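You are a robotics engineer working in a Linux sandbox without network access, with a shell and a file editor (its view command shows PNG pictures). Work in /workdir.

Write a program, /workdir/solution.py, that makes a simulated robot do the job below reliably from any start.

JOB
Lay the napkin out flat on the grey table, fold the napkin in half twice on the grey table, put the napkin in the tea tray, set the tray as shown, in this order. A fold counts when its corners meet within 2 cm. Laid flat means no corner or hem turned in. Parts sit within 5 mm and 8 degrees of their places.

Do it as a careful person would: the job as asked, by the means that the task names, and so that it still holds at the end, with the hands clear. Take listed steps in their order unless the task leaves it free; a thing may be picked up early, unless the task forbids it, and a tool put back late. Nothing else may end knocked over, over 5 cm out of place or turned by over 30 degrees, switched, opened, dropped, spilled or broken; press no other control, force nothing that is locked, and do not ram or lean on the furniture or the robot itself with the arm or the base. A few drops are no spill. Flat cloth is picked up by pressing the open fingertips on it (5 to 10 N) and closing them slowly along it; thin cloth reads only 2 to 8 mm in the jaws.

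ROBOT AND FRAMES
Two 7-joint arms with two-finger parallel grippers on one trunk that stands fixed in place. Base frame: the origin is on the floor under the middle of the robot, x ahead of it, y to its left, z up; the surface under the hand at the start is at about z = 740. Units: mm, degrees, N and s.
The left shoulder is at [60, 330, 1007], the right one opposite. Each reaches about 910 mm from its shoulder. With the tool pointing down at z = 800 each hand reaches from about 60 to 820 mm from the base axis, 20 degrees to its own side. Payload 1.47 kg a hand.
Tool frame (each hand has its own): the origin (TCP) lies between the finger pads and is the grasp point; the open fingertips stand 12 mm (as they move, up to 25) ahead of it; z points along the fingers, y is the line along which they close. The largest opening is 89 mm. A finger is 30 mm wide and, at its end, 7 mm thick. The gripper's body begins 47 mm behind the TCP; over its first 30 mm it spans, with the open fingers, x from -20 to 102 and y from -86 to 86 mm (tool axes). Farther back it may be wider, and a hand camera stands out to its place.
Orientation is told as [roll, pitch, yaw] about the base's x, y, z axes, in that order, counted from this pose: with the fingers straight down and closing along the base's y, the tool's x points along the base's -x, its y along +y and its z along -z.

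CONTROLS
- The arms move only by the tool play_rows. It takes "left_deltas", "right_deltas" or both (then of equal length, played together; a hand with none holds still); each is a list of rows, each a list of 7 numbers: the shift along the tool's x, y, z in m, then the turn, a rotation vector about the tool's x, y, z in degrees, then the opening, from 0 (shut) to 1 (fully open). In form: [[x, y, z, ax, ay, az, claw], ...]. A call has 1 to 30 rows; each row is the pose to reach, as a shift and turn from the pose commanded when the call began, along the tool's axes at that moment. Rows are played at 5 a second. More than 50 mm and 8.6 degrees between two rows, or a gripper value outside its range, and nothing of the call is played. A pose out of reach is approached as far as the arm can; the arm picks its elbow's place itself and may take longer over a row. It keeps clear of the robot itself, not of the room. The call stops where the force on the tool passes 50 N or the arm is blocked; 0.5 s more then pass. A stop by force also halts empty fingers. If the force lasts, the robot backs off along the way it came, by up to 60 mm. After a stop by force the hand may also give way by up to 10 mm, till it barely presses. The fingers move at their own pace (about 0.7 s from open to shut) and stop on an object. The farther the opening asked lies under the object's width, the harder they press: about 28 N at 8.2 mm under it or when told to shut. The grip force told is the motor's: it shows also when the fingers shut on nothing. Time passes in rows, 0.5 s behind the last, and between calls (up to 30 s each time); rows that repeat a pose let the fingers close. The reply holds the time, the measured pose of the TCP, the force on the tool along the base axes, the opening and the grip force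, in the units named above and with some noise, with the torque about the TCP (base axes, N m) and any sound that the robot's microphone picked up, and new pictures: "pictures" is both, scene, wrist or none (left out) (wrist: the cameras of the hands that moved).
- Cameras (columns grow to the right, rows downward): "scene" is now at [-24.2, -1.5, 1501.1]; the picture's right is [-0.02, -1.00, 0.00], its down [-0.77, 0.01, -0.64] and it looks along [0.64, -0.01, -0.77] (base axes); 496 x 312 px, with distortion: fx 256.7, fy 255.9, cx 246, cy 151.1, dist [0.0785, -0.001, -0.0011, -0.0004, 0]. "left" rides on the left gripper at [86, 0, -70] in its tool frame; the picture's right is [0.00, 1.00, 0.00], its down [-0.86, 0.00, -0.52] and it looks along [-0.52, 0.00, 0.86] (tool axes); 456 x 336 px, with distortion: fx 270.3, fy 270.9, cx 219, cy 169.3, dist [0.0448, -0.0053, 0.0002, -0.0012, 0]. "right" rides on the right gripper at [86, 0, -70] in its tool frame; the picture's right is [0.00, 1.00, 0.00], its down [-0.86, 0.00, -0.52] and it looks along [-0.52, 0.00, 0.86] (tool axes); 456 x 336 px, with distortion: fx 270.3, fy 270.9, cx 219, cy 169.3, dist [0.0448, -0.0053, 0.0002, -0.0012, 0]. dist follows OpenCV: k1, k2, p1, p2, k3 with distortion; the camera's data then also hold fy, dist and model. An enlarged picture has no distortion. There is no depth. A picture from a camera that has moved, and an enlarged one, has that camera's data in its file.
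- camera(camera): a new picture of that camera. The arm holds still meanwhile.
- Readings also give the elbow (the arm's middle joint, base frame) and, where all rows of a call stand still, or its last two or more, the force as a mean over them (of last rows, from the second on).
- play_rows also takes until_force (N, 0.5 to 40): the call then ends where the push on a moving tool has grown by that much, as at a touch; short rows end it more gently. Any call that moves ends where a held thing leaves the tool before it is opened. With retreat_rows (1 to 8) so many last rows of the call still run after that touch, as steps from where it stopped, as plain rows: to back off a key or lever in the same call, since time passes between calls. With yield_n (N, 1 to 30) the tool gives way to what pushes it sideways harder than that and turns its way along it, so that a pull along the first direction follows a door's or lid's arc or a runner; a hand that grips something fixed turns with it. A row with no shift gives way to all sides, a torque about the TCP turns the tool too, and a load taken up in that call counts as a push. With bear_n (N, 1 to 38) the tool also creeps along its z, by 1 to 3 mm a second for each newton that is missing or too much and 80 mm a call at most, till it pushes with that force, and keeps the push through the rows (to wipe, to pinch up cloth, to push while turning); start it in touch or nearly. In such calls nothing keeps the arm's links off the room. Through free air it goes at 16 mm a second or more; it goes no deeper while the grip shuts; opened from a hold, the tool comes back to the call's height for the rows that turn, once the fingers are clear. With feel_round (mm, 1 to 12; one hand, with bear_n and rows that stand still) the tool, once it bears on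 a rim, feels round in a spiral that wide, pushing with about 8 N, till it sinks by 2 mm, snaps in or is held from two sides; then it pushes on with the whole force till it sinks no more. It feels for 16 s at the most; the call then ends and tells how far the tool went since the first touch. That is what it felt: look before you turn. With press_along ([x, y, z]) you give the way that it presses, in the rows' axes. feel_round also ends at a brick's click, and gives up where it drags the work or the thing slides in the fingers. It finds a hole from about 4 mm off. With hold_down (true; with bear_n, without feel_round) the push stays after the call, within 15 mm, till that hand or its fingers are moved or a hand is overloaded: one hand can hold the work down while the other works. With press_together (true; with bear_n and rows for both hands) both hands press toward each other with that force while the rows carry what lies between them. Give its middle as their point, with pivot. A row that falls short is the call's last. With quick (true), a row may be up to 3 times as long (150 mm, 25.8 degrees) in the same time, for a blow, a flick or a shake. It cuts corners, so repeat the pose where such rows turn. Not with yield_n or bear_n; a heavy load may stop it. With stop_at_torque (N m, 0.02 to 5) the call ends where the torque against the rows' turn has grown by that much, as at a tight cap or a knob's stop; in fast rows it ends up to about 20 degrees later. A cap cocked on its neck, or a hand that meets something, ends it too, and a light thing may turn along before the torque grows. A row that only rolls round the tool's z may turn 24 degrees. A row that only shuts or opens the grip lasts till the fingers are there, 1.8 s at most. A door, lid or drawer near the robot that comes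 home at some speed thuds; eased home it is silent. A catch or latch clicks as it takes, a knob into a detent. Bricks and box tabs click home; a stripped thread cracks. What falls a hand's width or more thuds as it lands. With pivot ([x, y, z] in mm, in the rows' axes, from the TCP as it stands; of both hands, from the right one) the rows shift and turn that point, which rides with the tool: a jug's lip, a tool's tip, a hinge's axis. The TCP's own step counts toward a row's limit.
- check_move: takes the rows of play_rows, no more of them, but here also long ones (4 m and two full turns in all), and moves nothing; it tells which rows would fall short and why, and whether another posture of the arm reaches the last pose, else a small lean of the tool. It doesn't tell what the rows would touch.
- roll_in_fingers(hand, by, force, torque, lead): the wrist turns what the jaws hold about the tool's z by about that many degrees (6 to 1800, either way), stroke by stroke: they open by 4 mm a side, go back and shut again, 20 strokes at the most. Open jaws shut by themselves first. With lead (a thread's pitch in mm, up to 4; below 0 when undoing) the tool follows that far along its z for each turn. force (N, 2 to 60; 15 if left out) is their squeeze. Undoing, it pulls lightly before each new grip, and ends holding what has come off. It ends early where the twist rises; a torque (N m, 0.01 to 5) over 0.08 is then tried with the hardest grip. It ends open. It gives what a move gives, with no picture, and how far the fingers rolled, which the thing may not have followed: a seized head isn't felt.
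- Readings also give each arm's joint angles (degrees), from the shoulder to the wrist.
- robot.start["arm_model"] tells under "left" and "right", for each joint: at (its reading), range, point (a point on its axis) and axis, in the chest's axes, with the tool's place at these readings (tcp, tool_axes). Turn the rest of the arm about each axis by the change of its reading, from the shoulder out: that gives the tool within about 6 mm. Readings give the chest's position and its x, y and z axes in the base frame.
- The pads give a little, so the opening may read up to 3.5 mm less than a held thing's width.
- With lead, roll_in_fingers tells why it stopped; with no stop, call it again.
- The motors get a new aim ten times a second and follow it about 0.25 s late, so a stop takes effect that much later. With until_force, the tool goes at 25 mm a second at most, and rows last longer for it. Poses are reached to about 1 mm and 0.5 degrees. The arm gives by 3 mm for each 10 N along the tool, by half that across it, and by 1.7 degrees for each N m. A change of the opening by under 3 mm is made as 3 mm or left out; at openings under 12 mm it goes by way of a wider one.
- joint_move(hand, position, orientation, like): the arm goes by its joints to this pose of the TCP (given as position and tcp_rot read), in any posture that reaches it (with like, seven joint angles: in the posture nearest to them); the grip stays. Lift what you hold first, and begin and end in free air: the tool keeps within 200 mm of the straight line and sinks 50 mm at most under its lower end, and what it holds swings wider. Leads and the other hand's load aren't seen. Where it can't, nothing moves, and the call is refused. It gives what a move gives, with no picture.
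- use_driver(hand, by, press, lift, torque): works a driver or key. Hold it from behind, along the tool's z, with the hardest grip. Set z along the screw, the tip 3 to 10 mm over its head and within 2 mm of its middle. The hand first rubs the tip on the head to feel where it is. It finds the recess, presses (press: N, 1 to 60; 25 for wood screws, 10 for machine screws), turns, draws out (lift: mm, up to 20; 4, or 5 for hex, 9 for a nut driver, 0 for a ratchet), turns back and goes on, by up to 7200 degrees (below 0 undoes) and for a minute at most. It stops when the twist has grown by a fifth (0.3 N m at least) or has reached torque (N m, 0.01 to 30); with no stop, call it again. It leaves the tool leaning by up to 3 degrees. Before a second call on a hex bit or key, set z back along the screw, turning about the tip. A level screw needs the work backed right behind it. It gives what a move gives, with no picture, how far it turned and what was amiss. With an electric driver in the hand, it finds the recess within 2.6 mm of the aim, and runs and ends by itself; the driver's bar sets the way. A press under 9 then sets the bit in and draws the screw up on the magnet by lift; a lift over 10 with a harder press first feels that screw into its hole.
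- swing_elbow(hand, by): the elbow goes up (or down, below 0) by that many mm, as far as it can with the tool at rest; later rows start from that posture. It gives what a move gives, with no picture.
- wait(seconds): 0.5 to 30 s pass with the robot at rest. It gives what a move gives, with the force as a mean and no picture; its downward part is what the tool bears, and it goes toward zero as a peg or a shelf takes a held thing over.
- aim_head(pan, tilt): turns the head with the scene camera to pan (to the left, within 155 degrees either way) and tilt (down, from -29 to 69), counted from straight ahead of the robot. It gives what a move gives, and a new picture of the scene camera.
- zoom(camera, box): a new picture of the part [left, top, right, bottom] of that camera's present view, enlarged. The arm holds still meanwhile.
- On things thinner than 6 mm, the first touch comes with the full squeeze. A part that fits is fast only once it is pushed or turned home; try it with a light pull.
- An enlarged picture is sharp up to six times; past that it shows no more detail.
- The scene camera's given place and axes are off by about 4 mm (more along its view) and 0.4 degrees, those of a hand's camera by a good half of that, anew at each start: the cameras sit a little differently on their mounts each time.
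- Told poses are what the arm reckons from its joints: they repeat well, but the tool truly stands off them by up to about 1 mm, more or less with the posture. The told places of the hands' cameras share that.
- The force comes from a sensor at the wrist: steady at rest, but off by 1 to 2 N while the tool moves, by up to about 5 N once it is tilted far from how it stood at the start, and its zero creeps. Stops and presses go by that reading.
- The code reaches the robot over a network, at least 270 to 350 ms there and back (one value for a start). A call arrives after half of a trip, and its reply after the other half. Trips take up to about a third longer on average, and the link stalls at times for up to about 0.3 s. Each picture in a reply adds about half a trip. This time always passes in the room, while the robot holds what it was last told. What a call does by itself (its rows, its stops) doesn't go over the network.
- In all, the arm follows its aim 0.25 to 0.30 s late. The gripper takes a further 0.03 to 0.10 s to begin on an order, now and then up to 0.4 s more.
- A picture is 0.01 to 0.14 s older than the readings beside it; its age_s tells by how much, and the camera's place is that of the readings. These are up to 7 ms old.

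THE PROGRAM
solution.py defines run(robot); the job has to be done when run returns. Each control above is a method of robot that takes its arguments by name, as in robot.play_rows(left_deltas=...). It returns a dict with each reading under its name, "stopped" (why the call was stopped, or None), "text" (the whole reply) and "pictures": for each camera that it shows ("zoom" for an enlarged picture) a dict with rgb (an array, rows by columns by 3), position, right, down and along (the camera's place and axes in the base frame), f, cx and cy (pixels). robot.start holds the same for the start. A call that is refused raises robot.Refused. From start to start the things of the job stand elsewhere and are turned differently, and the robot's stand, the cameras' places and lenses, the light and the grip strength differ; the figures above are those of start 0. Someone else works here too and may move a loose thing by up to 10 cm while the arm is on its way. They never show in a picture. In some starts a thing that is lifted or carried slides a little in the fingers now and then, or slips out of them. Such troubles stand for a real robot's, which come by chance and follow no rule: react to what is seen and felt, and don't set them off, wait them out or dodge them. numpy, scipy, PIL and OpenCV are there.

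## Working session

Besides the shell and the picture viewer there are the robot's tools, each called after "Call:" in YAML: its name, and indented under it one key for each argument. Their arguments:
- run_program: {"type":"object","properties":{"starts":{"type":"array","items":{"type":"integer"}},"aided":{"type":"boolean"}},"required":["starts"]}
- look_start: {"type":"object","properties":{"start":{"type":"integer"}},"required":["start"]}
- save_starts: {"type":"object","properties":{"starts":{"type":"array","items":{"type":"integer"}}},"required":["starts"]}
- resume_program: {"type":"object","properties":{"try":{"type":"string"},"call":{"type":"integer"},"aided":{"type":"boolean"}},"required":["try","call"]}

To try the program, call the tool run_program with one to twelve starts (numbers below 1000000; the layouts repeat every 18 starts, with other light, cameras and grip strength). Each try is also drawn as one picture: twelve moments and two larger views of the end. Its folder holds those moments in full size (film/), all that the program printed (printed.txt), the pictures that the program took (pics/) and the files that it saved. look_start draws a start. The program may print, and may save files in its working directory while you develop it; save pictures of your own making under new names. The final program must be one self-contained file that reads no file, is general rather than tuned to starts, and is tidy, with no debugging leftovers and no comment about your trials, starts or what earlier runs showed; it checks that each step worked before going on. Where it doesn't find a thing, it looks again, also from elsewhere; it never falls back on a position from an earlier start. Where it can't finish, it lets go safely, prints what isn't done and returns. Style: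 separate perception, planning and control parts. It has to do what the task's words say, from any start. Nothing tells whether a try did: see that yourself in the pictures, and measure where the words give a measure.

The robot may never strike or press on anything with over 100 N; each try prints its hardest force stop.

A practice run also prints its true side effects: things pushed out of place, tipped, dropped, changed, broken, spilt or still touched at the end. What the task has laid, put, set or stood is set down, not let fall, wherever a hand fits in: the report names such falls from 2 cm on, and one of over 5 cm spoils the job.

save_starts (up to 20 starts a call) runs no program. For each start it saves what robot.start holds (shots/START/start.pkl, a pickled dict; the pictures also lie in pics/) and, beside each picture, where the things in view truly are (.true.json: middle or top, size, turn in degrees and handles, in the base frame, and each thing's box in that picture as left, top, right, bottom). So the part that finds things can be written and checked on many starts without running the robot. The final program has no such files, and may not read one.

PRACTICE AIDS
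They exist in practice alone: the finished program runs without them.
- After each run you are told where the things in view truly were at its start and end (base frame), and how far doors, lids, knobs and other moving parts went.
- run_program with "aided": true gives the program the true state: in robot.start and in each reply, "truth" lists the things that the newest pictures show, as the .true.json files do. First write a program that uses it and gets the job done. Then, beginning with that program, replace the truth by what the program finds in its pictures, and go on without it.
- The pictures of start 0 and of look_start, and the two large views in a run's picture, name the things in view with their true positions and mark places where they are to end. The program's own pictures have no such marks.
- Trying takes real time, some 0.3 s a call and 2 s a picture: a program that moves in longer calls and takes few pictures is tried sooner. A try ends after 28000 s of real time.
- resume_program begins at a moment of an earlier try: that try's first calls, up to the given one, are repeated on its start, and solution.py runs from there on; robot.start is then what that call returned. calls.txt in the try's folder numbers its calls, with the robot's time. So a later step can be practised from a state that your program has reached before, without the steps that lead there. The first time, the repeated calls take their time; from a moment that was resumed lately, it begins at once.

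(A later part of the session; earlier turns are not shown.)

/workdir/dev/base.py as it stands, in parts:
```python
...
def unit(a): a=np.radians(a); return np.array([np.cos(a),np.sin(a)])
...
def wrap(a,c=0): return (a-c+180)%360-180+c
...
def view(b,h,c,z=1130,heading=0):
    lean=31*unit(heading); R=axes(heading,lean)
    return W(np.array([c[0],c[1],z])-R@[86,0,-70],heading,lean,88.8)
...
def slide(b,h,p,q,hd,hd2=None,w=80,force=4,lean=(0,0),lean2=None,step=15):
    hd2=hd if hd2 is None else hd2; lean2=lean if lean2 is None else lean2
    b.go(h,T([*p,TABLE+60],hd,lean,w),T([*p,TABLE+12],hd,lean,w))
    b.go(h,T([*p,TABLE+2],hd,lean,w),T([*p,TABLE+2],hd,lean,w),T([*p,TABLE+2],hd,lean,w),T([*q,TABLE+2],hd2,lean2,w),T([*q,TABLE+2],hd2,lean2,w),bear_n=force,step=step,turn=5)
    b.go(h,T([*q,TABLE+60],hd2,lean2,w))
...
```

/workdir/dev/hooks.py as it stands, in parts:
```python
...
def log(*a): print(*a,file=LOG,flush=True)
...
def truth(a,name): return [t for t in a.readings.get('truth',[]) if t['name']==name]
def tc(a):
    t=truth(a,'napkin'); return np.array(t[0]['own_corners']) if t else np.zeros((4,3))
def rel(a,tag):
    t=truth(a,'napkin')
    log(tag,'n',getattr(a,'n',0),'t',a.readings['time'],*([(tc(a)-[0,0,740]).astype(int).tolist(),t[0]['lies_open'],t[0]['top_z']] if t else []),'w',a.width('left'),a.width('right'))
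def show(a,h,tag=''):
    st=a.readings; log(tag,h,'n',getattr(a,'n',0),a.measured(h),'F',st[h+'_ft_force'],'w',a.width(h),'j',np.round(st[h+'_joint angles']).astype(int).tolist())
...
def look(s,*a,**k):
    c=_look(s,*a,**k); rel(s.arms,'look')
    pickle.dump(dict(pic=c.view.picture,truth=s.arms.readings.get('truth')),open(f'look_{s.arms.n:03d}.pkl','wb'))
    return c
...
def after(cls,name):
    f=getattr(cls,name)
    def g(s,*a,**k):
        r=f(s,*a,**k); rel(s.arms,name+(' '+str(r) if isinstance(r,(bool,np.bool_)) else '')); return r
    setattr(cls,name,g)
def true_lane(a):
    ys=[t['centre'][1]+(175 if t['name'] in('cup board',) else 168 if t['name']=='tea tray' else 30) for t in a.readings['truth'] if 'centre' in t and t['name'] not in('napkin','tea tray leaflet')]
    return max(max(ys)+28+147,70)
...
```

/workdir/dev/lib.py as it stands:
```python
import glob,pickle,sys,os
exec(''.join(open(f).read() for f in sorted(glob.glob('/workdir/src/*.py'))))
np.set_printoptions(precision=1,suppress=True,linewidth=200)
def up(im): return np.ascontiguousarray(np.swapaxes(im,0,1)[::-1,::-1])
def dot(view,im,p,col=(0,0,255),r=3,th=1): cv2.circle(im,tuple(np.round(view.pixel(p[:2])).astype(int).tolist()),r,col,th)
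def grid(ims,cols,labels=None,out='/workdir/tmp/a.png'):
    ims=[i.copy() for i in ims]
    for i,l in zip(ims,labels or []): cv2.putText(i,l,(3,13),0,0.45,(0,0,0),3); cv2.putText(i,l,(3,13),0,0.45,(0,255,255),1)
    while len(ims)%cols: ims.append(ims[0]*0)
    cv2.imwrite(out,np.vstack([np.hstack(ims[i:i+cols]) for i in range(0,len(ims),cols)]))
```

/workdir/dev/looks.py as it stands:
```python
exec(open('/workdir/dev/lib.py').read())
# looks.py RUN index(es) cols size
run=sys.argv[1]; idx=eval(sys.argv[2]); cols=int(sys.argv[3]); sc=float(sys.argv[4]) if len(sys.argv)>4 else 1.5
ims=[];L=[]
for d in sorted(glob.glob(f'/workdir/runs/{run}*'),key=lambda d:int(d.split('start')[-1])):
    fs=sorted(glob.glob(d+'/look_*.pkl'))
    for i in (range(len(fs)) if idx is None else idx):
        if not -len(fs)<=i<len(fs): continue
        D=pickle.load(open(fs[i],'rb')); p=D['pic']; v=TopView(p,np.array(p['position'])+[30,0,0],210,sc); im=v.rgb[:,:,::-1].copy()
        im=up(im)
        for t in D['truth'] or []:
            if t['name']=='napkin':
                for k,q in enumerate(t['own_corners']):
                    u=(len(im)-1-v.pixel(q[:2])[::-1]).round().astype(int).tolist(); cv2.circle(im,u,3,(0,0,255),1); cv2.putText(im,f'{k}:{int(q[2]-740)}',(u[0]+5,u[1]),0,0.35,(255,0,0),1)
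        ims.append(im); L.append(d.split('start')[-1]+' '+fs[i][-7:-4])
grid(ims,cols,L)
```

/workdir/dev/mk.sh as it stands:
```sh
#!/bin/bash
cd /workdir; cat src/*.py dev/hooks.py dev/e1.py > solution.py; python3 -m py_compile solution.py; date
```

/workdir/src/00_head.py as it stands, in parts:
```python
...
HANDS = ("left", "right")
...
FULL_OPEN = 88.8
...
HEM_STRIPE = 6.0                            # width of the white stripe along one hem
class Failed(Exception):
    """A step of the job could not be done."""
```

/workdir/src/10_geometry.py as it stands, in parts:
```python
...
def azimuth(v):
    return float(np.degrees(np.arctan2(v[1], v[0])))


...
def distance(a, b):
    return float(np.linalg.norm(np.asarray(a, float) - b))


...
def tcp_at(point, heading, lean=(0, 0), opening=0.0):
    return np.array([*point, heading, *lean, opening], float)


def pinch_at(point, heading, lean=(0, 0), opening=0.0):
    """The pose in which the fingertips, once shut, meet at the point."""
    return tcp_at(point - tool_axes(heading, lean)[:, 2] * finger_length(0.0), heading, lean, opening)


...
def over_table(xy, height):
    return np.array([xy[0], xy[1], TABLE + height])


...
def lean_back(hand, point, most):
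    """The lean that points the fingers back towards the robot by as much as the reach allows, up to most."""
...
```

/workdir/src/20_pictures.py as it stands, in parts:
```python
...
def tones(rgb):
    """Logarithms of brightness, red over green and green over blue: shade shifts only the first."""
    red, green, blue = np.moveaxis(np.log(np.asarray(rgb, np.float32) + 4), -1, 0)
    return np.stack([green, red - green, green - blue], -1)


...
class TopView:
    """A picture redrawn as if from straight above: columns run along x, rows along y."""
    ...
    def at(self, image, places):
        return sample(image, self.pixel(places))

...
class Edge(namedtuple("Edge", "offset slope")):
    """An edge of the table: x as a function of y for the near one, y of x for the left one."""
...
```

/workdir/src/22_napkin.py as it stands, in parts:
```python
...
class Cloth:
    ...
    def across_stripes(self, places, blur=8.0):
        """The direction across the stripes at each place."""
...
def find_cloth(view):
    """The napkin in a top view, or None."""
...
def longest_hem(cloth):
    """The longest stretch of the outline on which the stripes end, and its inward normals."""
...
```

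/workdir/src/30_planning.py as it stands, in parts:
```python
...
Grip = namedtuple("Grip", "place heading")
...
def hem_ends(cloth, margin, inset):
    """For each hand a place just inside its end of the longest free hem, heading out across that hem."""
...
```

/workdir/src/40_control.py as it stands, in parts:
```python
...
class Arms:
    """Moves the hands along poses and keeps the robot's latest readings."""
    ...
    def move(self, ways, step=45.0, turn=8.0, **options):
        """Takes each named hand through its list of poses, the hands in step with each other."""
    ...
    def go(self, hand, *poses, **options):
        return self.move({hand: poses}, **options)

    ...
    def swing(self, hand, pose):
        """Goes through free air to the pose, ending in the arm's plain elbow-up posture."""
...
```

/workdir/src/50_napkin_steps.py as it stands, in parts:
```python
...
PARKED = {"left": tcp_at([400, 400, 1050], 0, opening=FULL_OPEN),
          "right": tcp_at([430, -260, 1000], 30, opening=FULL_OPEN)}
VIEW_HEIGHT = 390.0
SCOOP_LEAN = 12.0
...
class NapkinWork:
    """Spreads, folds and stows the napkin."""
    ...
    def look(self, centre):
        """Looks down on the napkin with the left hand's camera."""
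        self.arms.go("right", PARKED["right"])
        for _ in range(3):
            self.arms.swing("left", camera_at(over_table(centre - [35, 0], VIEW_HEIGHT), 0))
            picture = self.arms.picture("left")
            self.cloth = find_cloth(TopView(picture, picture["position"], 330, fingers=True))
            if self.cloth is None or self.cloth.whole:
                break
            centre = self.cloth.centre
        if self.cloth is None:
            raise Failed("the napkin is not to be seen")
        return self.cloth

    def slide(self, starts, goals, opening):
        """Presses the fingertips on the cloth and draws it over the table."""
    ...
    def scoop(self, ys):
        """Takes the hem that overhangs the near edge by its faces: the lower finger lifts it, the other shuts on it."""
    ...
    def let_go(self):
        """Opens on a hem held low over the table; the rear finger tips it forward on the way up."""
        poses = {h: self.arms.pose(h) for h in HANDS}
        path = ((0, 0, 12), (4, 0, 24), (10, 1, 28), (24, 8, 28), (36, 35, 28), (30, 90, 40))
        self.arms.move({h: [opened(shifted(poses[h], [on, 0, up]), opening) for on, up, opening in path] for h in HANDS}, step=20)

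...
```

```bash
cd /workdir; python3 dev/looks.py 028 '[0,1]' 6 2.0; for s in 0 2 3 5 8 9; do echo "== $s"; grep -E "^(lane|look)" runs/028_start$s/log.txt | head -3 | cut -c1-170; done
```

```text
== 0
look n 4 t 8.0 [[604, 395, 2], [635, 484, 12], [712, 349, 45], [630, 299, 1]] 0.28 799.0 w 88.8 88.8
lane 168.0 x0 415.0 seen -6.621162128455808 felt -4.391511526637203
look n 17 t 40.4 [[537, 198, 1], [554, 378, 1], [781, 198, 1], [612, 0, 1]] 0.76 765.0 w 88.8 88.8
== 2
look n 4 t 10.1 [[437, 329, 1], [508, 400, 6], [609, 294, 5], [447, 232, 3]] 0.34 801.0 w 88.8 88.8
lane 70 x0 315.0 seen -5.331374525451281 felt -4.491511526637169
look n 16 t 42.8 [[375, 120, 1], [386, 263, 1], [644, 131, 1], [507, -70, 3]] 0.78 766.0 w 88.8 88.8
== 3
look n 4 t 8.6 [[384, 388, 1], [456, 447, 6], [547, 358, 15], [359, 281, 1]] 0.33 798.0 w 88.8 88.8
lane 173.0 x0 265.0 seen -6.641725356343784 felt -2.3915115266372027
look n 15 t 39.2 [[357, 205, 1], [307, 333, 1], [588, 251, 1], [464, 11, 1]] 0.67 790.0 w 88.8 88.8
== 5
look n 4 t 9.8 [[588, 214, 10], [688, 228, 6], [744, 111, 1], [573, 102, 3]] 0.33 804.0 w 88.7 88.7
lane 70 x0 415.0 seen -4.560197144542144 felt -4.591511526637191
look n 17 t 40.5 [[445, 124, 16], [590, 214, 3], [769, 104, 1], [604, -65, 1]] 0.66 779.0 w 88.7 88.7
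== 8
look n 4 t 8.3 [[557, 414, 1], [623, 482, 15], [736, 383, 1], [553, 331, 1]] 0.33 797.0 w 88.8 88.8
lane 178.0 x0 465.0 seen -6.079929224020475 felt -4.691511526637157
look n 16 t 42.5 [[493, 179, 1], [472, 294, 1], [763, 271, 1], [698, 30, 9]] 0.68 779.0 w 88.8 88.8
== 9
look n 4 t 9.3 [[419, 277, 1], [499, 358, 8], [640, 265, 1], [499, 182, 3]] 0.33 800.0 w 88.8 88.8
lane 70 x0 265.0 seen -4.615108730100189 felt -2.79151152663718
look n 17 t 37.3 [[273, 115, 1], [382, 236, 1], [623, 93, 1], [468, -54, 1]] 0.69 771.0 w 88.8 88.8
```

View /workdir/tmp/a.png

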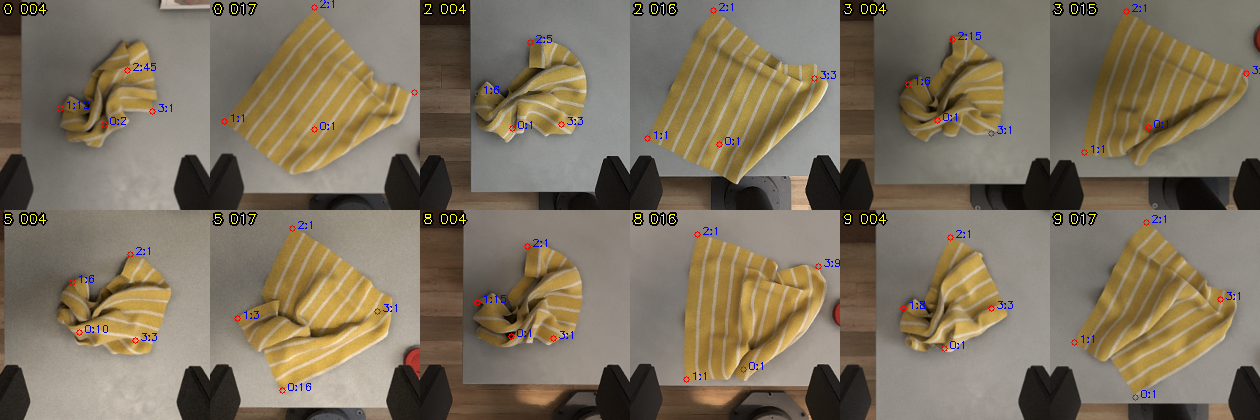

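```bash
cd /workdir; sed -n 182,186p dev/base.py
cat >> dev/hooks.py <<'EOF'
def start_no():
    import os
    return int(os.getcwd().split('start')[-1])
EOF
cat > dev/e1.py <<'EOF'
for m in ('slide',): after(NapkinWork,m)
def corner_grip(c,az,inset=30):
    p=c.outline[np.argmax(c.outline@unit(az))]; d=azimuth(p-c.centre)
    return p-inset*unit(d),d
@guarded
def run(robot):
    a=Arms(robot); w=NapkinWork(a); w.lane=true_lane(a); c=np.array(truth(a,'napkin')[0]['centre'][:2]); x0=truth(a,'grey table')[0]['top'][0]-339.5; cy=truth(a,'grey table')[0]['top'][1]
    a.swing('right',PARKED['right']); c=w.look(c)
    V=start_no()//18
    mid=np.array([x0+180,w.lane+50])
    if V==0:
        end=hem_ends(c,25,25)['right']; g=Grip(np.array([x0+200,w.lane-120]),0)
        w.slide({'left':end},{'left':g},20)
    else:
        hem,inw=longest_hem(c); k=len(hem)//2; n=unit(azimuth(inw[max(k-10,0):k+10].mean(0)))
        w.slide({'left':Grip(hem[k]+22*n,wrap(azimuth(-n),-60))},{'left':Grip(np.array([x0+200,w.lane-125]),-90)},80)
    c=w.look(mid)
    for az,goal in ((35,[x0+340,cy+560]),(-135,[x0+50,w.lane-125]),(135,[x0+50,cy+560]),(-45,[x0+340,w.lane-125])):
        p,d=corner_grip(c,az)
        goal=np.array(goal); goal[0]=min(goal[0],800)
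        w.slide({'left':Grip(p,0)},{'left':Grip(goal,0)},20)
        c=w.look(c.centre+(goal-p)*0.8)
EOF
dev/mk.sh
```

```text
def variant(V):
    try: k=int(open('/tmp/ctr').read())
    except Exception as e: k=0
    open('/tmp/ctr','w').write(str(k+1))
    return V[k%len(V)]
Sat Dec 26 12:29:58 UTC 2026
```

Call:
run_program:
  starts: [0,3,5,8,18,21,23,26]
  aided: true

```text
start 0: the program ran to its end; ended at 101 s after 55 calls; force stops 0; side effects: none; picture: runs/029_start0/film.png
truly, at the start (base frame, mm): napkin middle [649.0, 396.0, 759.0], its own corners [[604.0, 395.0, 742.0], [635.0, 484.0, 752.0], [712.0, 349.0, 785.0], [630.0, 299.0, 741.0]], 28% lying open; grey table top [750.0, -35.0, 740.0], turned 90.0 degrees; tea tray top [669.0, -277.0, 745.0], turned -94.0 degrees; tea tray middle [672.0, -228.0, 749.0], turned -94.0 degrees; red saucer middle [492.0, -37.0, 756.0], turned -118.0 degrees; green tea beaker middle [492.0, -218.0, 774.0], turned -90.0 degrees; red saucer middle [492.0, -146.0, 756.0], turned -90.0 degrees; green tea beaker middle [492.0, -286.0, 774.0], turned -90.0 degrees; copper tea caddy middle [492.0, -354.0, 779.0], turned -90.0 degrees; cup board middle [492.0, -210.0, 744.0], turned -90.0 degrees
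truly, at the end (base frame, mm): napkin middle [652.0, 178.0, 741.0], its own corners [[479.0, 59.0, 743.0], [535.0, 341.0, 741.0], [822.0, 295.0, 741.0], [771.0, 10.0, 741.0]], 98% lying open; grey table top [750.0, -35.0, 740.0], turned 90.0 degrees; tea tray top [669.0, -277.0, 745.0], turned -94.0 degrees; tea tray middle [672.0, -228.0, 749.0], turned -94.0 degrees; red saucer middle [492.0, -37.0, 756.0], turned -118.0 degrees; green tea beaker middle [492.0, -218.0, 774.0], turned -90.0 degrees; red saucer middle [492.0, -146.0, 756.0], turned -90.0 degrees; green tea beaker middle [492.0, -286.0, 774.0], turned -90.0 degrees; copper tea caddy middle [492.0, -354.0, 779.0], turned -90.0 degrees; cup board middle [492.0, -210.0, 744.0], turned -90.0 degrees; tea tray leaflet middle [937.0, 76.0, 873.0], turned -89.0 degrees

start 3: the program ran to its end; ended at 95 s after 49 calls; force stops 0; side effects: none; picture: runs/029_start3/film.png
truly, at the start (base frame, mm): napkin middle [423.0, 373.0, 759.0], its own corners [[384.0, 388.0, 741.0], [456.0, 447.0, 746.0], [547.0, 358.0, 755.0], [359.0, 281.0, 741.0]], 33% lying open; grey table top [600.0, -85.0, 740.0], turned 90.0 degrees; tea tray top [528.0, -315.0, 745.0], turned -90.0 degrees; tea tray middle [528.0, -265.0, 749.0], turned -90.0 degrees; red saucer middle [530.0, -32.0, 747.0], turned -64.0 degrees; green tea beaker middle [342.0, -268.0, 774.0], turned -90.0 degrees; red saucer middle [342.0, -196.0, 756.0], turned -90.0 degrees; green tea beaker middle [360.0, -370.0, 774.0], turned 72.0 degrees; copper tea caddy middle [386.0, -475.0, 770.0], turned 126.0 degrees; cup board middle [342.0, -260.0, 744.0], turned -90.0 degrees; tea tray leaflet middle [793.0, 39.0, 873.0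], turned -94.0 degrees
truly, at the end (base frame, mm): napkin middle [508.0, 185.0, 741.0], its own corners [[328.0, 77.0, 748.0], [401.0, 355.0, 741.0], [688.0, 292.0, 741.0], [614.0, 15.0, 749.0]], 98% lying open; grey table top [600.0, -85.0, 740.0], turned 90.0 degrees; tea tray top [528.0, -315.0, 745.0], turned -90.0 degrees; tea tray middle [528.0, -265.0, 749.0], turned -90.0 degrees; red saucer middle [530.0, -32.0, 747.0], turned -64.0 degrees; green tea beaker middle [342.0, -268.0, 774.0], turned -90.0 degrees; red saucer middle [342.0, -196.0, 756.0], turned -90.0 degrees; green tea beaker middle [360.0, -370.0, 774.0], turned 72.0 degrees; copper tea caddy middle [386.0, -475.0, 770.0], turned 126.0 degrees; cup board middle [342.0, -260.0, 744.0], turned -90.0 degrees; tea tray leaflet middle [793.0, 39.0, 873.0], turned -94.0 degrees

start 5: the program ran to its end; ended at 90 s after 45 calls; force stops 0; side effects: none; picture: runs/029_start5/film.png
truly, at the start (base frame, mm): napkin middle [630.0, 164.0, 759.0], its own corners [[588.0, 214.0, 750.0], [688.0, 228.0, 746.0], [744.0, 111.0, 741.0], [573.0, 102.0, 743.0]], 33% lying open; grey table top [750.0, -235.0, 740.0], turned 90.0 degrees; tea tray top [684.0, -475.0, 745.0], turned -91.0 degrees; tea tray middle [685.0, -425.0, 749.0], turned -91.0 degrees; red saucer middle [502.0, -143.0, 747.0], turned -31.0 degrees; green tea beaker middle [492.0, -418.0, 774.0], turned -90.0 degrees; red saucer middle [492.0, -346.0, 756.0], turned -90.0 degrees; green tea beaker middle [503.0, -503.0, 774.0], turned -147.0 degrees; copper tea caddy middle [510.0, -636.0, 770.0], turned 136.0 degrees; cup board middle [492.0, -410.0, 744.0], turned -90.0 degrees
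truly, at the end (base frame, mm): napkin middle [638.0, 78.0, 741.0], its own corners [[476.0, -47.0, 753.0], [513.0, 236.0, 741.0], [799.0, 207.0, 741.0], [767.0, -82.0, 741.0]], 98% lying open; grey table top [750.0, -235.0, 740.0], turned 90.0 degrees; tea tray top [684.0, -475.0, 745.0], turned -91.0 degrees; tea tray middle [685.0, -425.0, 749.0], turned -91.0 degrees; red saucer middle [502.0, -143.0, 747.0], turned -31.0 degrees; green tea beaker middle [492.0, -418.0, 774.0], turned -90.0 degrees; red saucer middle [492.0, -346.0, 756.0], turned -90.0 degrees; green tea beaker middle [503.0, -503.0, 774.0], turned -147.0 degrees; copper tea caddy middle [510.0, -636.0, 770.0], turned 136.0 degrees; cup board middle [492.0, -410.0, 744.0], turned -90.0 degrees

start 8: the program ran to its end; ended at 101 s after 52 calls; force stops 0; side effects: none; picture: runs/029_start8/film.png
truly, at the start (base frame, mm): napkin middle [606.0, 389.0, 758.0], its own corners [[557.0, 414.0, 741.0], [623.0, 482.0, 755.0], [736.0, 383.0, 741.0], [553.0, 331.0, 741.0]], 33% lying open; grey table top [800.0, -85.0, 740.0], turned 90.0 degrees; tea tray top [740.0, -330.0, 745.0], turned -95.0 degrees; tea tray middle [744.0, -280.0, 749.0], turned -95.0 degrees; red saucer middle [606.0, -27.0, 747.0], turned 66.0 degrees; green tea beaker middle [542.0, -281.0, 774.0], turned -89.0 degrees; red saucer middle [542.0, -209.0, 756.0], turned -89.0 degrees; green tea beaker middle [543.0, -349.0, 774.0], turned -89.0 degrees; copper tea caddy middle [557.0, -503.0, 762.0], turned -177.0 degrees; cup board middle [542.0, -273.0, 744.0], turned -89.0 degrees
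truly, at the end (base frame, mm): napkin middle [703.0, 175.0, 741.0], its own corners [[519.0, 73.0, 742.0], [604.0, 349.0, 741.0], [886.0, 275.0, 741.0], [786.0, 26.0, 740.0]], 98% lying open; grey table top [800.0, -85.0, 740.0], turned 90.0 degrees; tea tray top [740.0, -330.0, 745.0], turned -95.0 degrees; tea tray middle [744.0, -280.0, 749.0], turned -95.0 degrees; red saucer middle [606.0, -27.0, 747.0], turned 66.0 degrees; green tea beaker middle [542.0, -281.0, 774.0], turned -89.0 degrees; red saucer middle [542.0, -209.0, 756.0], turned -89.0 degrees; green tea beaker middle [543.0, -349.0, 774.0], turned -89.0 degrees; copper tea caddy middle [557.0, -503.0, 762.0], turned -177.0 degrees; cup board middle [542.0, -273.0, 744.0], turned -89.0 degrees

start 18: the program ran to its end; ended at 100 s after 53 calls; force stops 0; side effects: none; picture: runs/029_start18/film.png
truly, at the start (base frame, mm): napkin middle [649.0, 396.0, 759.0], its own corners [[604.0, 395.0, 742.0], [635.0, 484.0, 752.0], [712.0, 349.0, 785.0], [630.0, 299.0, 741.0]], 28% lying open; grey table top [750.0, -35.0, 740.0], turned 90.0 degrees; tea tray top [669.0, -277.0, 745.0], turned -94.0 degrees; tea tray middle [672.0, -228.0, 749.0], turned -94.0 degrees; red saucer middle [492.0, -37.0, 756.0], turned -118.0 degrees; green tea beaker middle [492.0, -218.0, 774.0], turned -90.0 degrees; red saucer middle [492.0, -146.0, 756.0], turned -90.0 degrees; green tea beaker middle [492.0, -286.0, 774.0], turned -90.0 degrees; copper tea caddy middle [492.0, -354.0, 779.0], turned -90.0 degrees; cup board middle [492.0, -210.0, 744.0], turned -90.0 degrees
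truly, at the end (base frame, mm): napkin middle [639.0, 195.0, 742.0], its own corners [[528.0, 365.0, 746.0], [794.0, 314.0, 741.0], [759.0, 22.0, 741.0], [472.0, 82.0, 741.0]], 95% lying open; grey table top [750.0, -35.0, 740.0], turned 90.0 degrees; tea tray top [669.0, -277.0, 745.0], turned -94.0 degrees; tea tray middle [672.0, -228.0, 749.0], turned -94.0 degrees; red saucer middle [492.0, -37.0, 756.0], turned -118.0 degrees; green tea beaker middle [492.0, -218.0, 774.0], turned -90.0 degrees; red saucer middle [492.0, -146.0, 756.0], turned -90.0 degrees; green tea beaker middle [492.0, -286.0, 774.0], turned -90.0 degrees; copper tea caddy middle [492.0, -354.0, 779.0], turned -90.0 degrees; cup board middle [492.0, -210.0, 744.0], turned -90.0 degrees; tea tray leaflet middle [937.0, 76.0, 873.0], turned -89.0 degrees
truly, parts that move: green mailer left front ear turns from 90 (shut) to 0 (open) degrees: -0 at the start, -0 to -0 on the way, -0 at the end

start 21: the program ran to its end; ended at 92 s after 53 calls; force stops 0; side effects: none; picture: runs/029_start21/film.png
truly, at the start (base frame, mm): napkin middle [423.0, 373.0, 759.0], its own corners [[384.0, 388.0, 741.0], [456.0, 447.0, 746.0], [547.0, 358.0, 755.0], [359.0, 281.0, 741.0]], 33% lying open; grey table top [600.0, -85.0, 740.0], turned 90.0 degrees; tea tray top [528.0, -315.0, 745.0], turned -90.0 degrees; tea tray middle [528.0, -265.0, 749.0], turned -90.0 degrees; red saucer middle [530.0, -32.0, 747.0], turned -64.0 degrees; green tea beaker middle [342.0, -268.0, 774.0], turned -90.0 degrees; red saucer middle [342.0, -196.0, 756.0], turned -90.0 degrees; green tea beaker middle [360.0, -370.0, 774.0], turned 72.0 degrees; copper tea caddy middle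 [386.0, -475.0, 770.0], turned 126.0 degrees; cup board middle [342.0, -260.0, 744.0], turned -90.0 degrees; tea tray leaflet middle [793.0, 39.0, 873.0], turned -94.0 degrees
truly, at the end (base frame, mm): napkin middle [498.0, 196.0, 741.0], its own corners [[384.0, 369.0, 748.0], [667.0, 307.0, 741.0], [612.0, 19.0, 741.0], [326.0, 84.0, 746.0]], 99% lying open; grey table top [600.0, -85.0, 740.0], turned 90.0 degrees; tea tray top [528.0, -315.0, 745.0], turned -90.0 degrees; tea tray middle [528.0, -265.0, 749.0], turned -90.0 degrees; red saucer middle [530.0, -32.0, 747.0], turned -64.0 degrees; green tea beaker middle [342.0, -268.0, 774.0], turned -90.0 degrees; red saucer middle [342.0, -196.0, 756.0], turned -90.0 degrees; green tea beaker middle [360.0, -370.0, 774.0], turned 72.0 degrees; copper tea caddy middle [386.0, -475.0, 770.0], turned 126.0 degrees; cup board middle [342.0, -260.0, 744.0], turned -90.0 degrees; tea tray leaflet middle [793.0, 39.0, 873.0], turned -94.0 degrees

start 23: the program ran to its end; ended at 88 s after 47 calls; force stops 0; side effects: none; picture: runs/029_start23/film.png
truly, at the start (base frame, mm): napkin middle [630.0, 164.0, 759.0], its own corners [[588.0, 214.0, 750.0], [688.0, 228.0, 746.0], [744.0, 110.0, 741.0], [573.0, 102.0, 743.0]], 33% lying open; grey table top [750.0, -235.0, 740.0], turned 90.0 degrees; tea tray top [684.0, -476.0, 745.0], turned -91.0 degrees; tea tray middle [684.0, -426.0, 749.0], turned -91.0 degrees; red saucer middle [502.0, -143.0, 747.0], turned -31.0 degrees; green tea beaker middle [492.0, -418.0, 774.0], turned -90.0 degrees; red saucer middle [492.0, -346.0, 756.0], turned -90.0 degrees; green tea beaker middle [503.0, -503.0, 774.0], turned -147.0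 degrees; copper tea caddy middle [510.0, -636.0, 770.0], turned 136.0 degrees; cup board middle [492.0, -410.0, 744.0], turned -90.0 degrees
truly, at the end (base frame, mm): napkin middle [608.0, 103.0, 741.0], its own corners [[472.0, 253.0, 749.0], [761.0, 239.0, 741.0], [747.0, -53.0, 741.0], [452.0, -35.0, 741.0]], 98% lying open; grey table top [750.0, -235.0, 740.0], turned 90.0 degrees; tea tray top [684.0, -476.0, 745.0], turned -91.0 degrees; tea tray middle [684.0, -426.0, 749.0], turned -91.0 degrees; red saucer middle [502.0, -143.0, 747.0], turned -31.0 degrees; green tea beaker middle [492.0, -418.0, 774.0], turned -90.0 degrees; red saucer middle [492.0, -346.0, 756.0], turned -90.0 degrees; green tea beaker middle [503.0, -503.0, 774.0], turned -147.0 degrees; copper tea caddy middle [510.0, -636.0, 770.0], turned 136.0 degrees; cup board middle [492.0, -410.0, 744.0], turned -90.0 degrees

start 26: the program ran to its end; ended at 91 s after 45 calls; force stops 0; side effects: none; picture: runs/029_start26/film.png
truly, at the start (base frame, mm): napkin middle [606.0, 389.0, 758.0], its own corners [[557.0, 414.0, 741.0], [623.0, 482.0, 755.0], [736.0, 383.0, 741.0], [553.0, 331.0, 741.0]], 33% lying open; grey table top [800.0, -85.0, 740.0], turned 90.0 degrees; tea tray top [740.0, -330.0, 745.0], turned -95.0 degrees; tea tray middle [744.0, -280.0, 749.0], turned -95.0 degrees; red saucer middle [606.0, -27.0, 747.0], turned 66.0 degrees; green tea beaker middle [542.0, -281.0, 774.0], turned -89.0 degrees; red saucer middle [542.0, -209.0, 756.0], turned -89.0 degrees; green tea beaker middle [543.0, -349.0, 774.0], turned -89.0 degrees; copper tea caddy middle [557.0, -503.0, 762.0], turned -177.0 degrees; cup board middle [542.0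, -273.0, 744.0], turned -89.0 degrees
truly, at the end (base frame, mm): napkin middle [653.0, 224.0, 741.0], its own corners [[522.0, 388.0, 741.0], [810.0, 351.0, 741.0], [785.0, 59.0, 741.0], [501.0, 106.0, 751.0]], 98% lying open; grey table top [800.0, -85.0, 740.0], turned 90.0 degrees; tea tray top [740.0, -330.0, 745.0], turned -95.0 degrees; tea tray middle [744.0, -280.0, 749.0], turned -95.0 degrees; red saucer middle [606.0, -27.0, 747.0], turned 66.0 degrees; green tea beaker middle [542.0, -281.0, 774.0], turned -89.0 degrees; red saucer middle [542.0, -209.0, 756.0], turned -89.0 degrees; green tea beaker middle [543.0, -349.0, 774.0], turned -89.0 degrees; copper tea caddy middle [557.0, -503.0, 762.0], turned -177.0 degrees; cup board middle [542.0, -273.0, 744.0], turned -89.0 degrees
truly, parts that move: green mailer left front ear turns from 90 (shut) to 0 (open) degrees: -0 at the start, -0 to -0 on the way, -0 at the end
```

```bash
cd /workdir; sed -i 's/TopView(p,np.array(p\[.position.\])+\[30,0,0\],210,sc)/TopView(p,np.array(p["position"])+[30,0,0],230,sc)/' dev/looks.py; python3 dev/looks.py 029 '[1,2,3,4,5]' 10 2.6; grep -h -E "STOP|NOTE|Error" runs/029*/log.txt | cut -c1-200 | head; for s in 0 3 5 8 18 21 23 26; do echo -n "$s: "; grep ^look runs/029_start$s/log.txt | awk '{printf "%s/%s ", $(NF-4), $(NF-3)}'; echo; done
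```

```text
0: 0.28/799.0 0.78/766.0 0.89/763.0 0.96/749.0 0.87/754.0 0.98/748.0 
3: 0.33/798.0 0.67/790.0 0.84/767.0 0.94/750.0 0.92/749.0 0.98/749.0 
5: 0.33/804.0 0.53/785.0 0.73/771.0 0.8/767.0 0.9/760.0 0.98/753.0 
8: 0.33/797.0 0.66/780.0 0.94/751.0 0.96/749.0 0.93/752.0 0.98/750.0 
18: 0.28/799.0 0.54/792.0 0.81/781.0 0.84/781.0 0.72/763.0 0.95/754.0 
21: 0.33/798.0 0.59/791.0 0.93/766.0 0.99/745.0 0.91/750.0 0.99/748.0 
23: 0.33/804.0 0.53/794.0 0.68/765.0 0.98/747.0 0.95/753.0 0.98/749.0 
26: 0.33/797.0 0.67/774.0 0.69/774.0 0.76/763.0 0.93/756.0 0.98/751.0 
```

View /workdir/tmp/a.png

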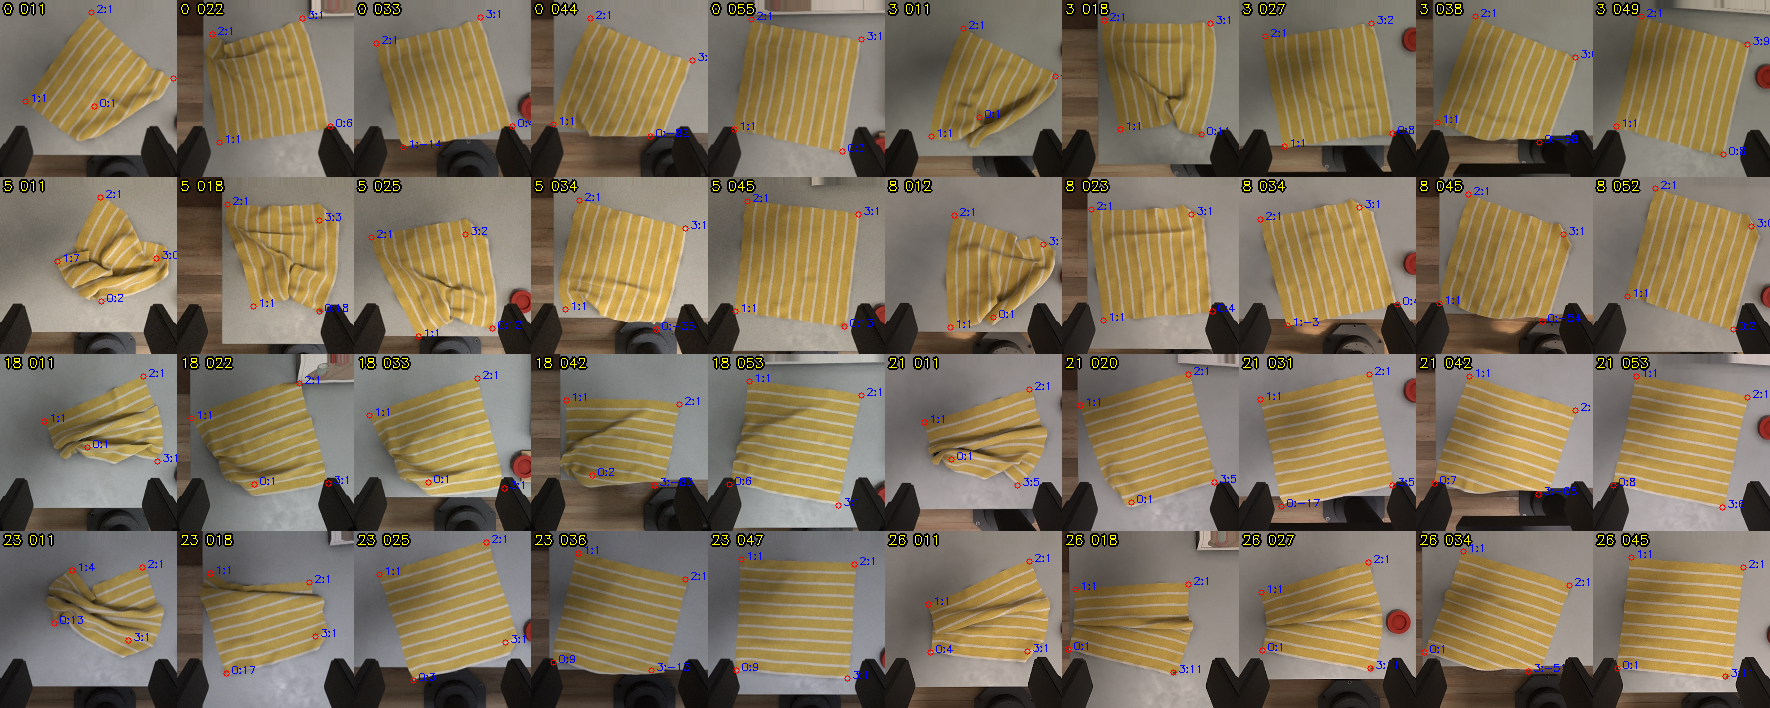

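```bash
cd /workdir; cat > tmp/t.py <<'EOF'
exec(open('/workdir/dev/lib.py').read())
ims=[]
for d in sorted(glob.glob('/workdir/runs/029*')):
    D=pickle.load(open(sorted(glob.glob(d+'/look_*.pkl'))[-1],'rb')); p=D['pic']; v=TopView(p,p['position'],330,fingers=True)
    C=np.array([t for t in D['truth'] if t['name']=='napkin'][0]['own_corners'])[:,:2]
    a,b=C[0],C[3]; n=C[1]-C[0]; n/=np.linalg.norm(n)
    s=np.arange(-16,42,2.); P=a+np.linspace(.2,.8,60)[:,None,None]*(b-a)+s[None,:,None]*n
    T=np.median(v.at(v.tones,P),0); T-=T[0]
    print(d[-7:]); print((T[:,0]*100).astype(int)); print((T[:,2]*100).astype(int))
    c=find_cloth(v); print(c.whole,c.area/294**2,cv2.minAreaRect(c.outline.astype(np.float32))[1], np.round([distance(C[k],C[(k+1)%4]) for k in range(4)]))
    for k in (0,3):
        z=TopView(p,C[k],35,0.5); im=z.rgb[:,:,::-1].copy(); dot(z,im,C[k]); ims.append(up(im))
grid(ims,8)
EOF
python3 tmp/t.py
```

```text
_start0
[ 0  0  0  0  0  0  0 -1  2 13 18 16  8  2  1  1  1  0  0  0  0  0  1  9 16 17 11  3  0]
[ 0  0  0  0  0  0  0  0  2  4  7 14 31 53 63 65 64 65 65 65 65 62 51 28 13 11 23 44 60]
False 0.9394580961636355 (286.51171875, 294.6723937988281) [288. 291. 290. 296.]
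start18
[  0   0   0  -1  -2  -3  -4   0   7   7   5  -2  -9  -8  -8  -7  -8  -8  -9  -9  -9  -8   0   8   7  -1  -8 -10  -9]
[ 0  0  0  0  0  0  0  2  4  8 17 40 58 63 64 64 64 64 64 64 62 52 28 11 11 26 52 62 64]
False 0.9285251515572215 (294.1055908203125, 290.2004699707031) [271. 294. 293. 288.]
start21
[ 0  0  0  0 -1 -1 -2  0  6 10  8 -2 -7 -7 -7 -7 -7 -7 -7 -7 -7 -8 -3  7 10  6 -5 -8 -8]
[ 0  0  0  0  0  0  0  1  4  7 15 36 57 64 64 64 64 64 65 65 64 58 37 16 10 18 41 60 64]
False 0.9770466009533065 (296.6662902832031, 296.1172790527344) [290. 293. 293. 291.]
start23
[ 0  0  0 -1 -2 -5 -4  3  8  6  0 -7 -8 -8 -7 -7 -7 -7 -7 -8 -8 -5  4  8  6 -1 -8 -8 -8]
[ 0  0  0  0  0  0  1  4  7 13 30 52 62 64 64 64 64 64 64 64 58 39 18 10 15 32 53 62 64]
False 1.002568374288491 (300.6885681152344, 296.36102294921875) [289. 292. 296. 289.]
start26
[  0   0  -1  -2  -2  -2   0   7   7   1  -6  -8  -8  -8  -7  -7  -7  -9  -9  -9 -10   1   7   4  -4 -11 -10 -10 -10]
[ 0  0  0  0  0  0  3  5 10 26 52 63 64 65 65 65 64 64 64 63 52 25 11 13 33 57 63 65 65]
False 0.9773821093063075 (299.1527404785156, 293.1658020019531) [290. 293. 288. 283.]
_start3
[ 0  0  0  0  0  0  2  8 17 16  8  2  1  1  1  1  1  1  1  0  1  4 14 19 17  9  2  1  1]
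[ 0  0  0  0  0  0  1  3  5 10 26 50 63 66 66 66 66 66 66 65 62 46 21  9 12 30 53 64 65]
False 0.9842311074089499 (291.27056884765625, 306.1119384765625) [287. 294. 287. 293.]
_start5
[ 0  0 -1 -3 -4 -1 11 16 15  5  0  0  0  0  0  0  0  0  0  0  5 16 17 12  2  0  0  0  0]
[ 0  0  0  0  0  2  4  7 16 37 59 65 66 66 66 66 66 66 65 58 36 14 10 20 43 61 65 66 66]
False 0.9752302281456801 (293.6678771972656, 297.5922546386719) [285. 287. 291. 293.]
_start8
[0 0 1 1 2 1 1 0 0 0 0 0 1 1 2 4 3 3 5 4 4 2 1 0 0 1 1 2 2]
[ 0  2  3  5 12 31 57 63 63 64 64 64 64 63 62 60 51 46 45 44 42 57 63 63 64 64 64 63 63]
True 0.9537461243000601 (290.97747802734375, 298.0444641113281) [289. 292. 268. 271.]
```

View /workdir/tmp/a.png

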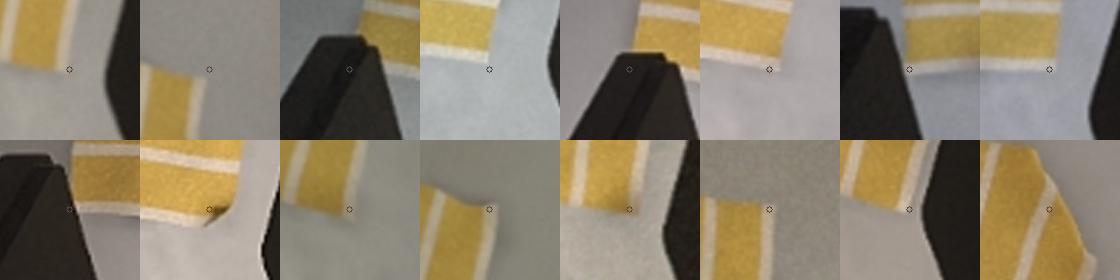

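```bash
cd /workdir; cp -r src tmp/src_pinch; cat >> src/22_napkin.py <<'EOF'
class Sheet:
    """The rectangle that fits the napkin's outline. Side k faces angle + 90 k; side 0 is the far one."""

    def __init__(self, cloth):
        outline, tangents = cloth.outline, cloth.tangents(8)
        angles = np.arctan2(tangents[:, 1], tangents[:, 0])
        angle = np.angle(np.exp(4j * angles).sum()) / 4
        for _ in range(3):
            angle = np.angle(np.exp(4j * angles[np.cos(4 * (angles - angle)) > 0.85]).sum() + 1e-6) / 4
        self.angle = float(np.degrees(angle))
        self.normals = np.array([unit(self.angle + 90 * k) for k in range(4)])
        self.sides = np.zeros(4)
        for k, normal in enumerate(self.normals):
            out = outline @ normal
            on_side = (out > out.max() - 25) & (abs(tangents @ normal) < 0.25)
            self.sides[k] = np.median(out[on_side]) if on_side.any() else out.max()
        corner_gaps = np.linalg.norm(outline[None] - self.corners[:, None], axis=2).min(1)
        self.worst_gap = max(corner_gaps.max(), abs((outline @ self.normals.T - self.sides).max(1)).max())
        self.add_white_hem(cloth)

    def add_white_hem(self, cloth):
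        """The yellow outline leaves out a white hem: it lies along the stripes, on the paler side."""
        across = cloth.across_stripes(self.centre[None], 40.0)[0]
        first = int(abs(across @ self.normals[1]) > 0.7)
        paleness = cloth.view.tones[..., 0] + cloth.view.tones[..., 2]
        scores = []
        for k in (first, first + 2):
            hem = np.linspace(self.corners[k - 1], self.corners[k], 30)[3:-3]
            on, beyond = (cloth.view.at(paleness, hem + out * self.normals[k]) for out in (4, 11))
            scores.append(np.median(on - beyond))
        self.white_side = first + 2 * int(scores[1] > scores[0])
        self.sides[self.white_side] += HEM_STRIPE

    @property
    def corners(self):
        """Corner k lies between the sides k and k + 1."""
        feet = self.sides[:, None] * self.normals
        return feet + np.roll(feet, -1, 0)

    @property
    def centre(self):
        return self.corners.mean(0)

    @property
    def size(self):
        return self.sides[:2] + self.sides[2:]


EOF
python3 - <<'EOF'
import re
p='/workdir/src/50_napkin_steps.py'; s=open(p).read()
s=s.replace("VIEW_HEIGHT = 390.0","VIEW_HEIGHT = 440.0")
s=s.replace("""        self.arms.go("right", PARKED["right"])
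        for _ in range(3):""","""        for _ in range(3):""").replace("centre - [35, 0]","centre - [55, 0]").replace('picture["position"], 330,','picture["position"], 380,')
s=s.replace("""            raise Failed("the napkin is not to be seen")
        return self.cloth
""","""            raise Failed("the napkin is not to be seen")
        self.sheet = Sheet(self.cloth)
        return self.cloth
""")
open(p,'w').write(s)
EOF
cat > tmp/t.py <<'EOF'
exec(open('/workdir/dev/lib.py').read())
for d in sorted(glob.glob('/workdir/runs/029*')):
  for f in sorted(glob.glob(d+'/look_*.pkl'))[3:]:
    D=pickle.load(open(f,'rb')); p=D['pic']; v=TopView(p,p['position'],380,fingers=True)
    t=[t for t in D['truth'] if t['name']=='napkin'][0]; C=np.array(t['own_corners'])[:,:2]
    c=find_cloth(v); S=Sheet(c)
    ws=np.argmax(S.normals@(C[0]+C[3]-C[1]-C[2]))
    print(d[-7:],f[-7:-4],t['lies_open'],c.whole,S.size,round(S.angle,1),round(S.worst_gap,1),S.white_side==ws,np.linalg.norm(S.corners[None]-C[:,None],axis=2).min(1))
EOF
python3 tmp/t.py
```

```text
_start0 033 0.96 False [284.1 285.9] 14.2 15.7 True [ 8.2 12.8  8.4  8.1]
_start0 044 0.87 False [268.5 287.5] -21.2 54.7 True [58.2 16.4 10.6  3.5]
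_start0 055 0.98 False [286.8 287.8] -10.3 11.4 True [4.8 4.8 6.  6.6]
start18 033 0.84 False [279.3 283.7] 17.0 78.8 True [107.5  12.4   6.2  18. ]
start18 042 0.72 True [226.1 278.3] -2.0 25.6 True [76.4  5.9 17.5 42.8]
start18 053 0.95 False [286.8 285.2] -9.8 15.7 True [ 7.8 10.9  8.7  3.3]
start21 031 0.99 False [294.3 291. ] 12.0 13.3 True [8.2 3.3 0.7 2.5]
start21 042 0.91 False [287.9 292.2] -17.9 60.1 False [12.2  9.   6.  49.7]
start21 053 0.99 False [295.2 290.8] -11.8 8.8 True [2.5 6.7 3.5 2.2]
start23 025 0.98 True [299.1 293.4] 16.5 16.9 True [ 7.6  3.9  5.3 45.7]
start23 036 0.95 False [291.  295.8] -13.8 33.4 True [ 8.9  3.6  5.5 52.9]
start23 047 0.98 False [296.5 296.9] -3.4 5.9 True [5.5 3.7 3.4 4.1]
start26 027 0.76 True [269.9 291.4] 11.3 89.6 False [105.8  20.    5.7  53.1]
start26 034 0.93 True [284.  294.4] -18.5 48.5 True [ 8.   6.5  0.9 47.2]
start26 045 0.98 False [292.  293.2] -6.2 7.1 True [ 3.2  4.7  4.2 15.3]
_start3 027 0.94 True [284.7 293.5] 9.3 13.3 True [ 8.7  9.9 10.5 11.5]
_start3 038 0.92 False [287.  294.5] -20.7 54.0 True [49.4  9.7  6.9 11. ]
_start3 049 0.98 False [294.7 293.4] -13.6 7.5 True [1.9 9.  4.  6.1]
_start5 025 0.8 True [281.3 291.6] 10.0 69.0 True [26.9 72.6  3.4 63.7]
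_start5 034 0.9 True [273.2 294.1] -14.2 25.4 True [14.7 36.1  2.4  6.7]
_start5 045 0.98 False [291.2 293.6] -6.6 5.2 True [5.4 3.9 2.6 3.6]
_start8 034 0.96 False [285.9 290.8] 12.8 28.6 True [ 7.4  6.7  5.6 41.1]
_start8 045 0.93 False [283.  292.3] -17.7 43.7 True [34.  12.3  6.5 34. ]
_start8 052 0.98 True [289.8 291. ] -16.5 23.7 True [ 3.7  5.6  4.7 35.3]
```

```bash
cd /workdir; cat > dev/e1.py <<'EOF'
def drag(s,start,goal,opening):
    s.slide({'left':start},{'left':goal},opening)
def flatten(w):
    near=w.near(w.lane); left=w.left(near+200)
    hem,inw=longest_hem(w.cloth); k=len(hem)//2; n=unit(azimuth(inw[max(k-10,0):k+10].mean(0)))
    drag(w,Grip(hem[k]+22*n,wrap(azimuth(n),90)),Grip(np.array([near+200,w.lane-125]),90),80)
    c=w.look(np.array([near+190,w.lane+30]))
    far=min(near+330,800)
    plan=((45,[far,left-40]),(-135,[near+70,w.lane-115]),(135,[near+70,left-40]),(-45,[far,w.lane-115]))
    for k in range(10):
        S=w.sheet
        log('sheet',S.size,round(S.angle,1),round(S.worst_gap,1),c.whole,S.white_side)
        if S.worst_gap<11 and S.size.min()>283: return True
        az,goal=plan[k%4]; goal=np.array(goal)
        p=c.outline[np.argmax(c.outline@unit(az))]; p=p-38*unit(azimuth(p-c.centre))
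        p=np.array([max(p[0],near+25),min(p[1],left-25)])
        drag(w,Grip(p,90),Grip(goal,90),20)
        c=w.look(c.centre+(goal-p))
def shift_sheet(w,centre,angle):
    S=w.sheet
    drag(w,Grip(S.centre,90+S.angle),Grip(centre,90+angle),80)
    w.look(centre); S=w.sheet
    log('sheet',S.size,round(S.angle,1),round(S.worst_gap,1),w.cloth.whole,S.white_side,'off',S.centre-centre)
def gaps(a):
    C=tc(a); D=np.linalg.norm(C[:,None]-C[None],axis=2); D[np.eye(4)>0]=999
    log('GAPS',D.min(1),[(C[i]-C[D[i].argmin()]).tolist() for i in (0,2)])
@guarded
def run(robot):
    a=Arms(robot); w=NapkinWork(a); w.lane=true_lane(a); c=np.array(truth(a,'napkin')[0]['centre'][:2]); x0=truth(a,'grey table')[0]['top'][0]-339.5; cy=truth(a,'grey table')[0]['top'][1]
    w.near=Edge(x0,0); w.left=Edge(cy+600,0); w.near_error=0
    a.swing('right',PARKED['right']); c=w.look(c)
    V=start_no()//18
    flatten(w)
    if V==0:
        a.swing('right',tcp_at([350,-450,1050],0,opening=FULL_OPEN))
        e=cy+600; x=x0+175
        for k in range(2):
            shift_sheet(w,np.array([x,e+19-147]),0)
            if abs(w.sheet.sides[1]-e-19)<4 and abs(w.sheet.angle)<1.5: break
        x=w.sheet.centre[0]
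        P=lambda y,z,l,o: pinch_at(over_table([x,y],z),0,(0,l),o)
        a.swing('left',P(e+60,120,-60,64)); a.go('left',P(e+50,5,-68,64),P(e+3,1,-68,64),step=20)
        a.go('left',*[P(e+3,1,-68,o) for o in (40,20,8,0,0,0)]); rel(a,'grip')
        end=e+19-294+16
        a.go('left',*[P(e+3+s*(end-e-3),z,l,0) for s,z,l in ((.02,20,-55),(.15,50,-30),(.35,75,0),(.6,75,20),(.85,45,40),(1,20,50))],step=20,pictures='scene'); rel(a,'carried')
        a.go('left',P(end,20,50,20),P(end,20,50,20),P(end-30,40,50,20),P(end-40,120,30,40),step=15)
        w.look(np.array([x,e-200])); gaps(a)
    else:
        for k in range(2):
            shift_sheet(w,np.array([x0-17+147,w.lane]),0)
            if abs(-w.sheet.sides[2]-x0+17)<4 and abs(w.sheet.angle)<1.5: break
        y=w.sheet.centre[1]; ys={'left':y+129,'right':y-129}
        w.scoop(ys); rel(a,'grip')
        s0=x0+4; end=x0-17+294-21-6
        def P(h,s,z,l):
            p=over_table([s0+s*(end-s0),ys[h]],z)
            return pinch_at(p,90,(l,0) if l>0 else lean_back(h,p+[20,0,0],-l))
        a.move({h:[P(h,*q) for q in ((.05,35,12),(.3,90,-10),(.6,90,-20),(.88,40,-20),(1,14,-20))] for h in HANDS},step=20,pictures='scene'); rel(a,'carried'); show(a,'left'); show(a,'right')
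        w.let_go(); a.go('right',PARKED['right'])
        w.look(np.array([x0+200,y])); gaps(a)
EOF
dev/mk.sh
```

```text
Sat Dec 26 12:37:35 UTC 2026
```

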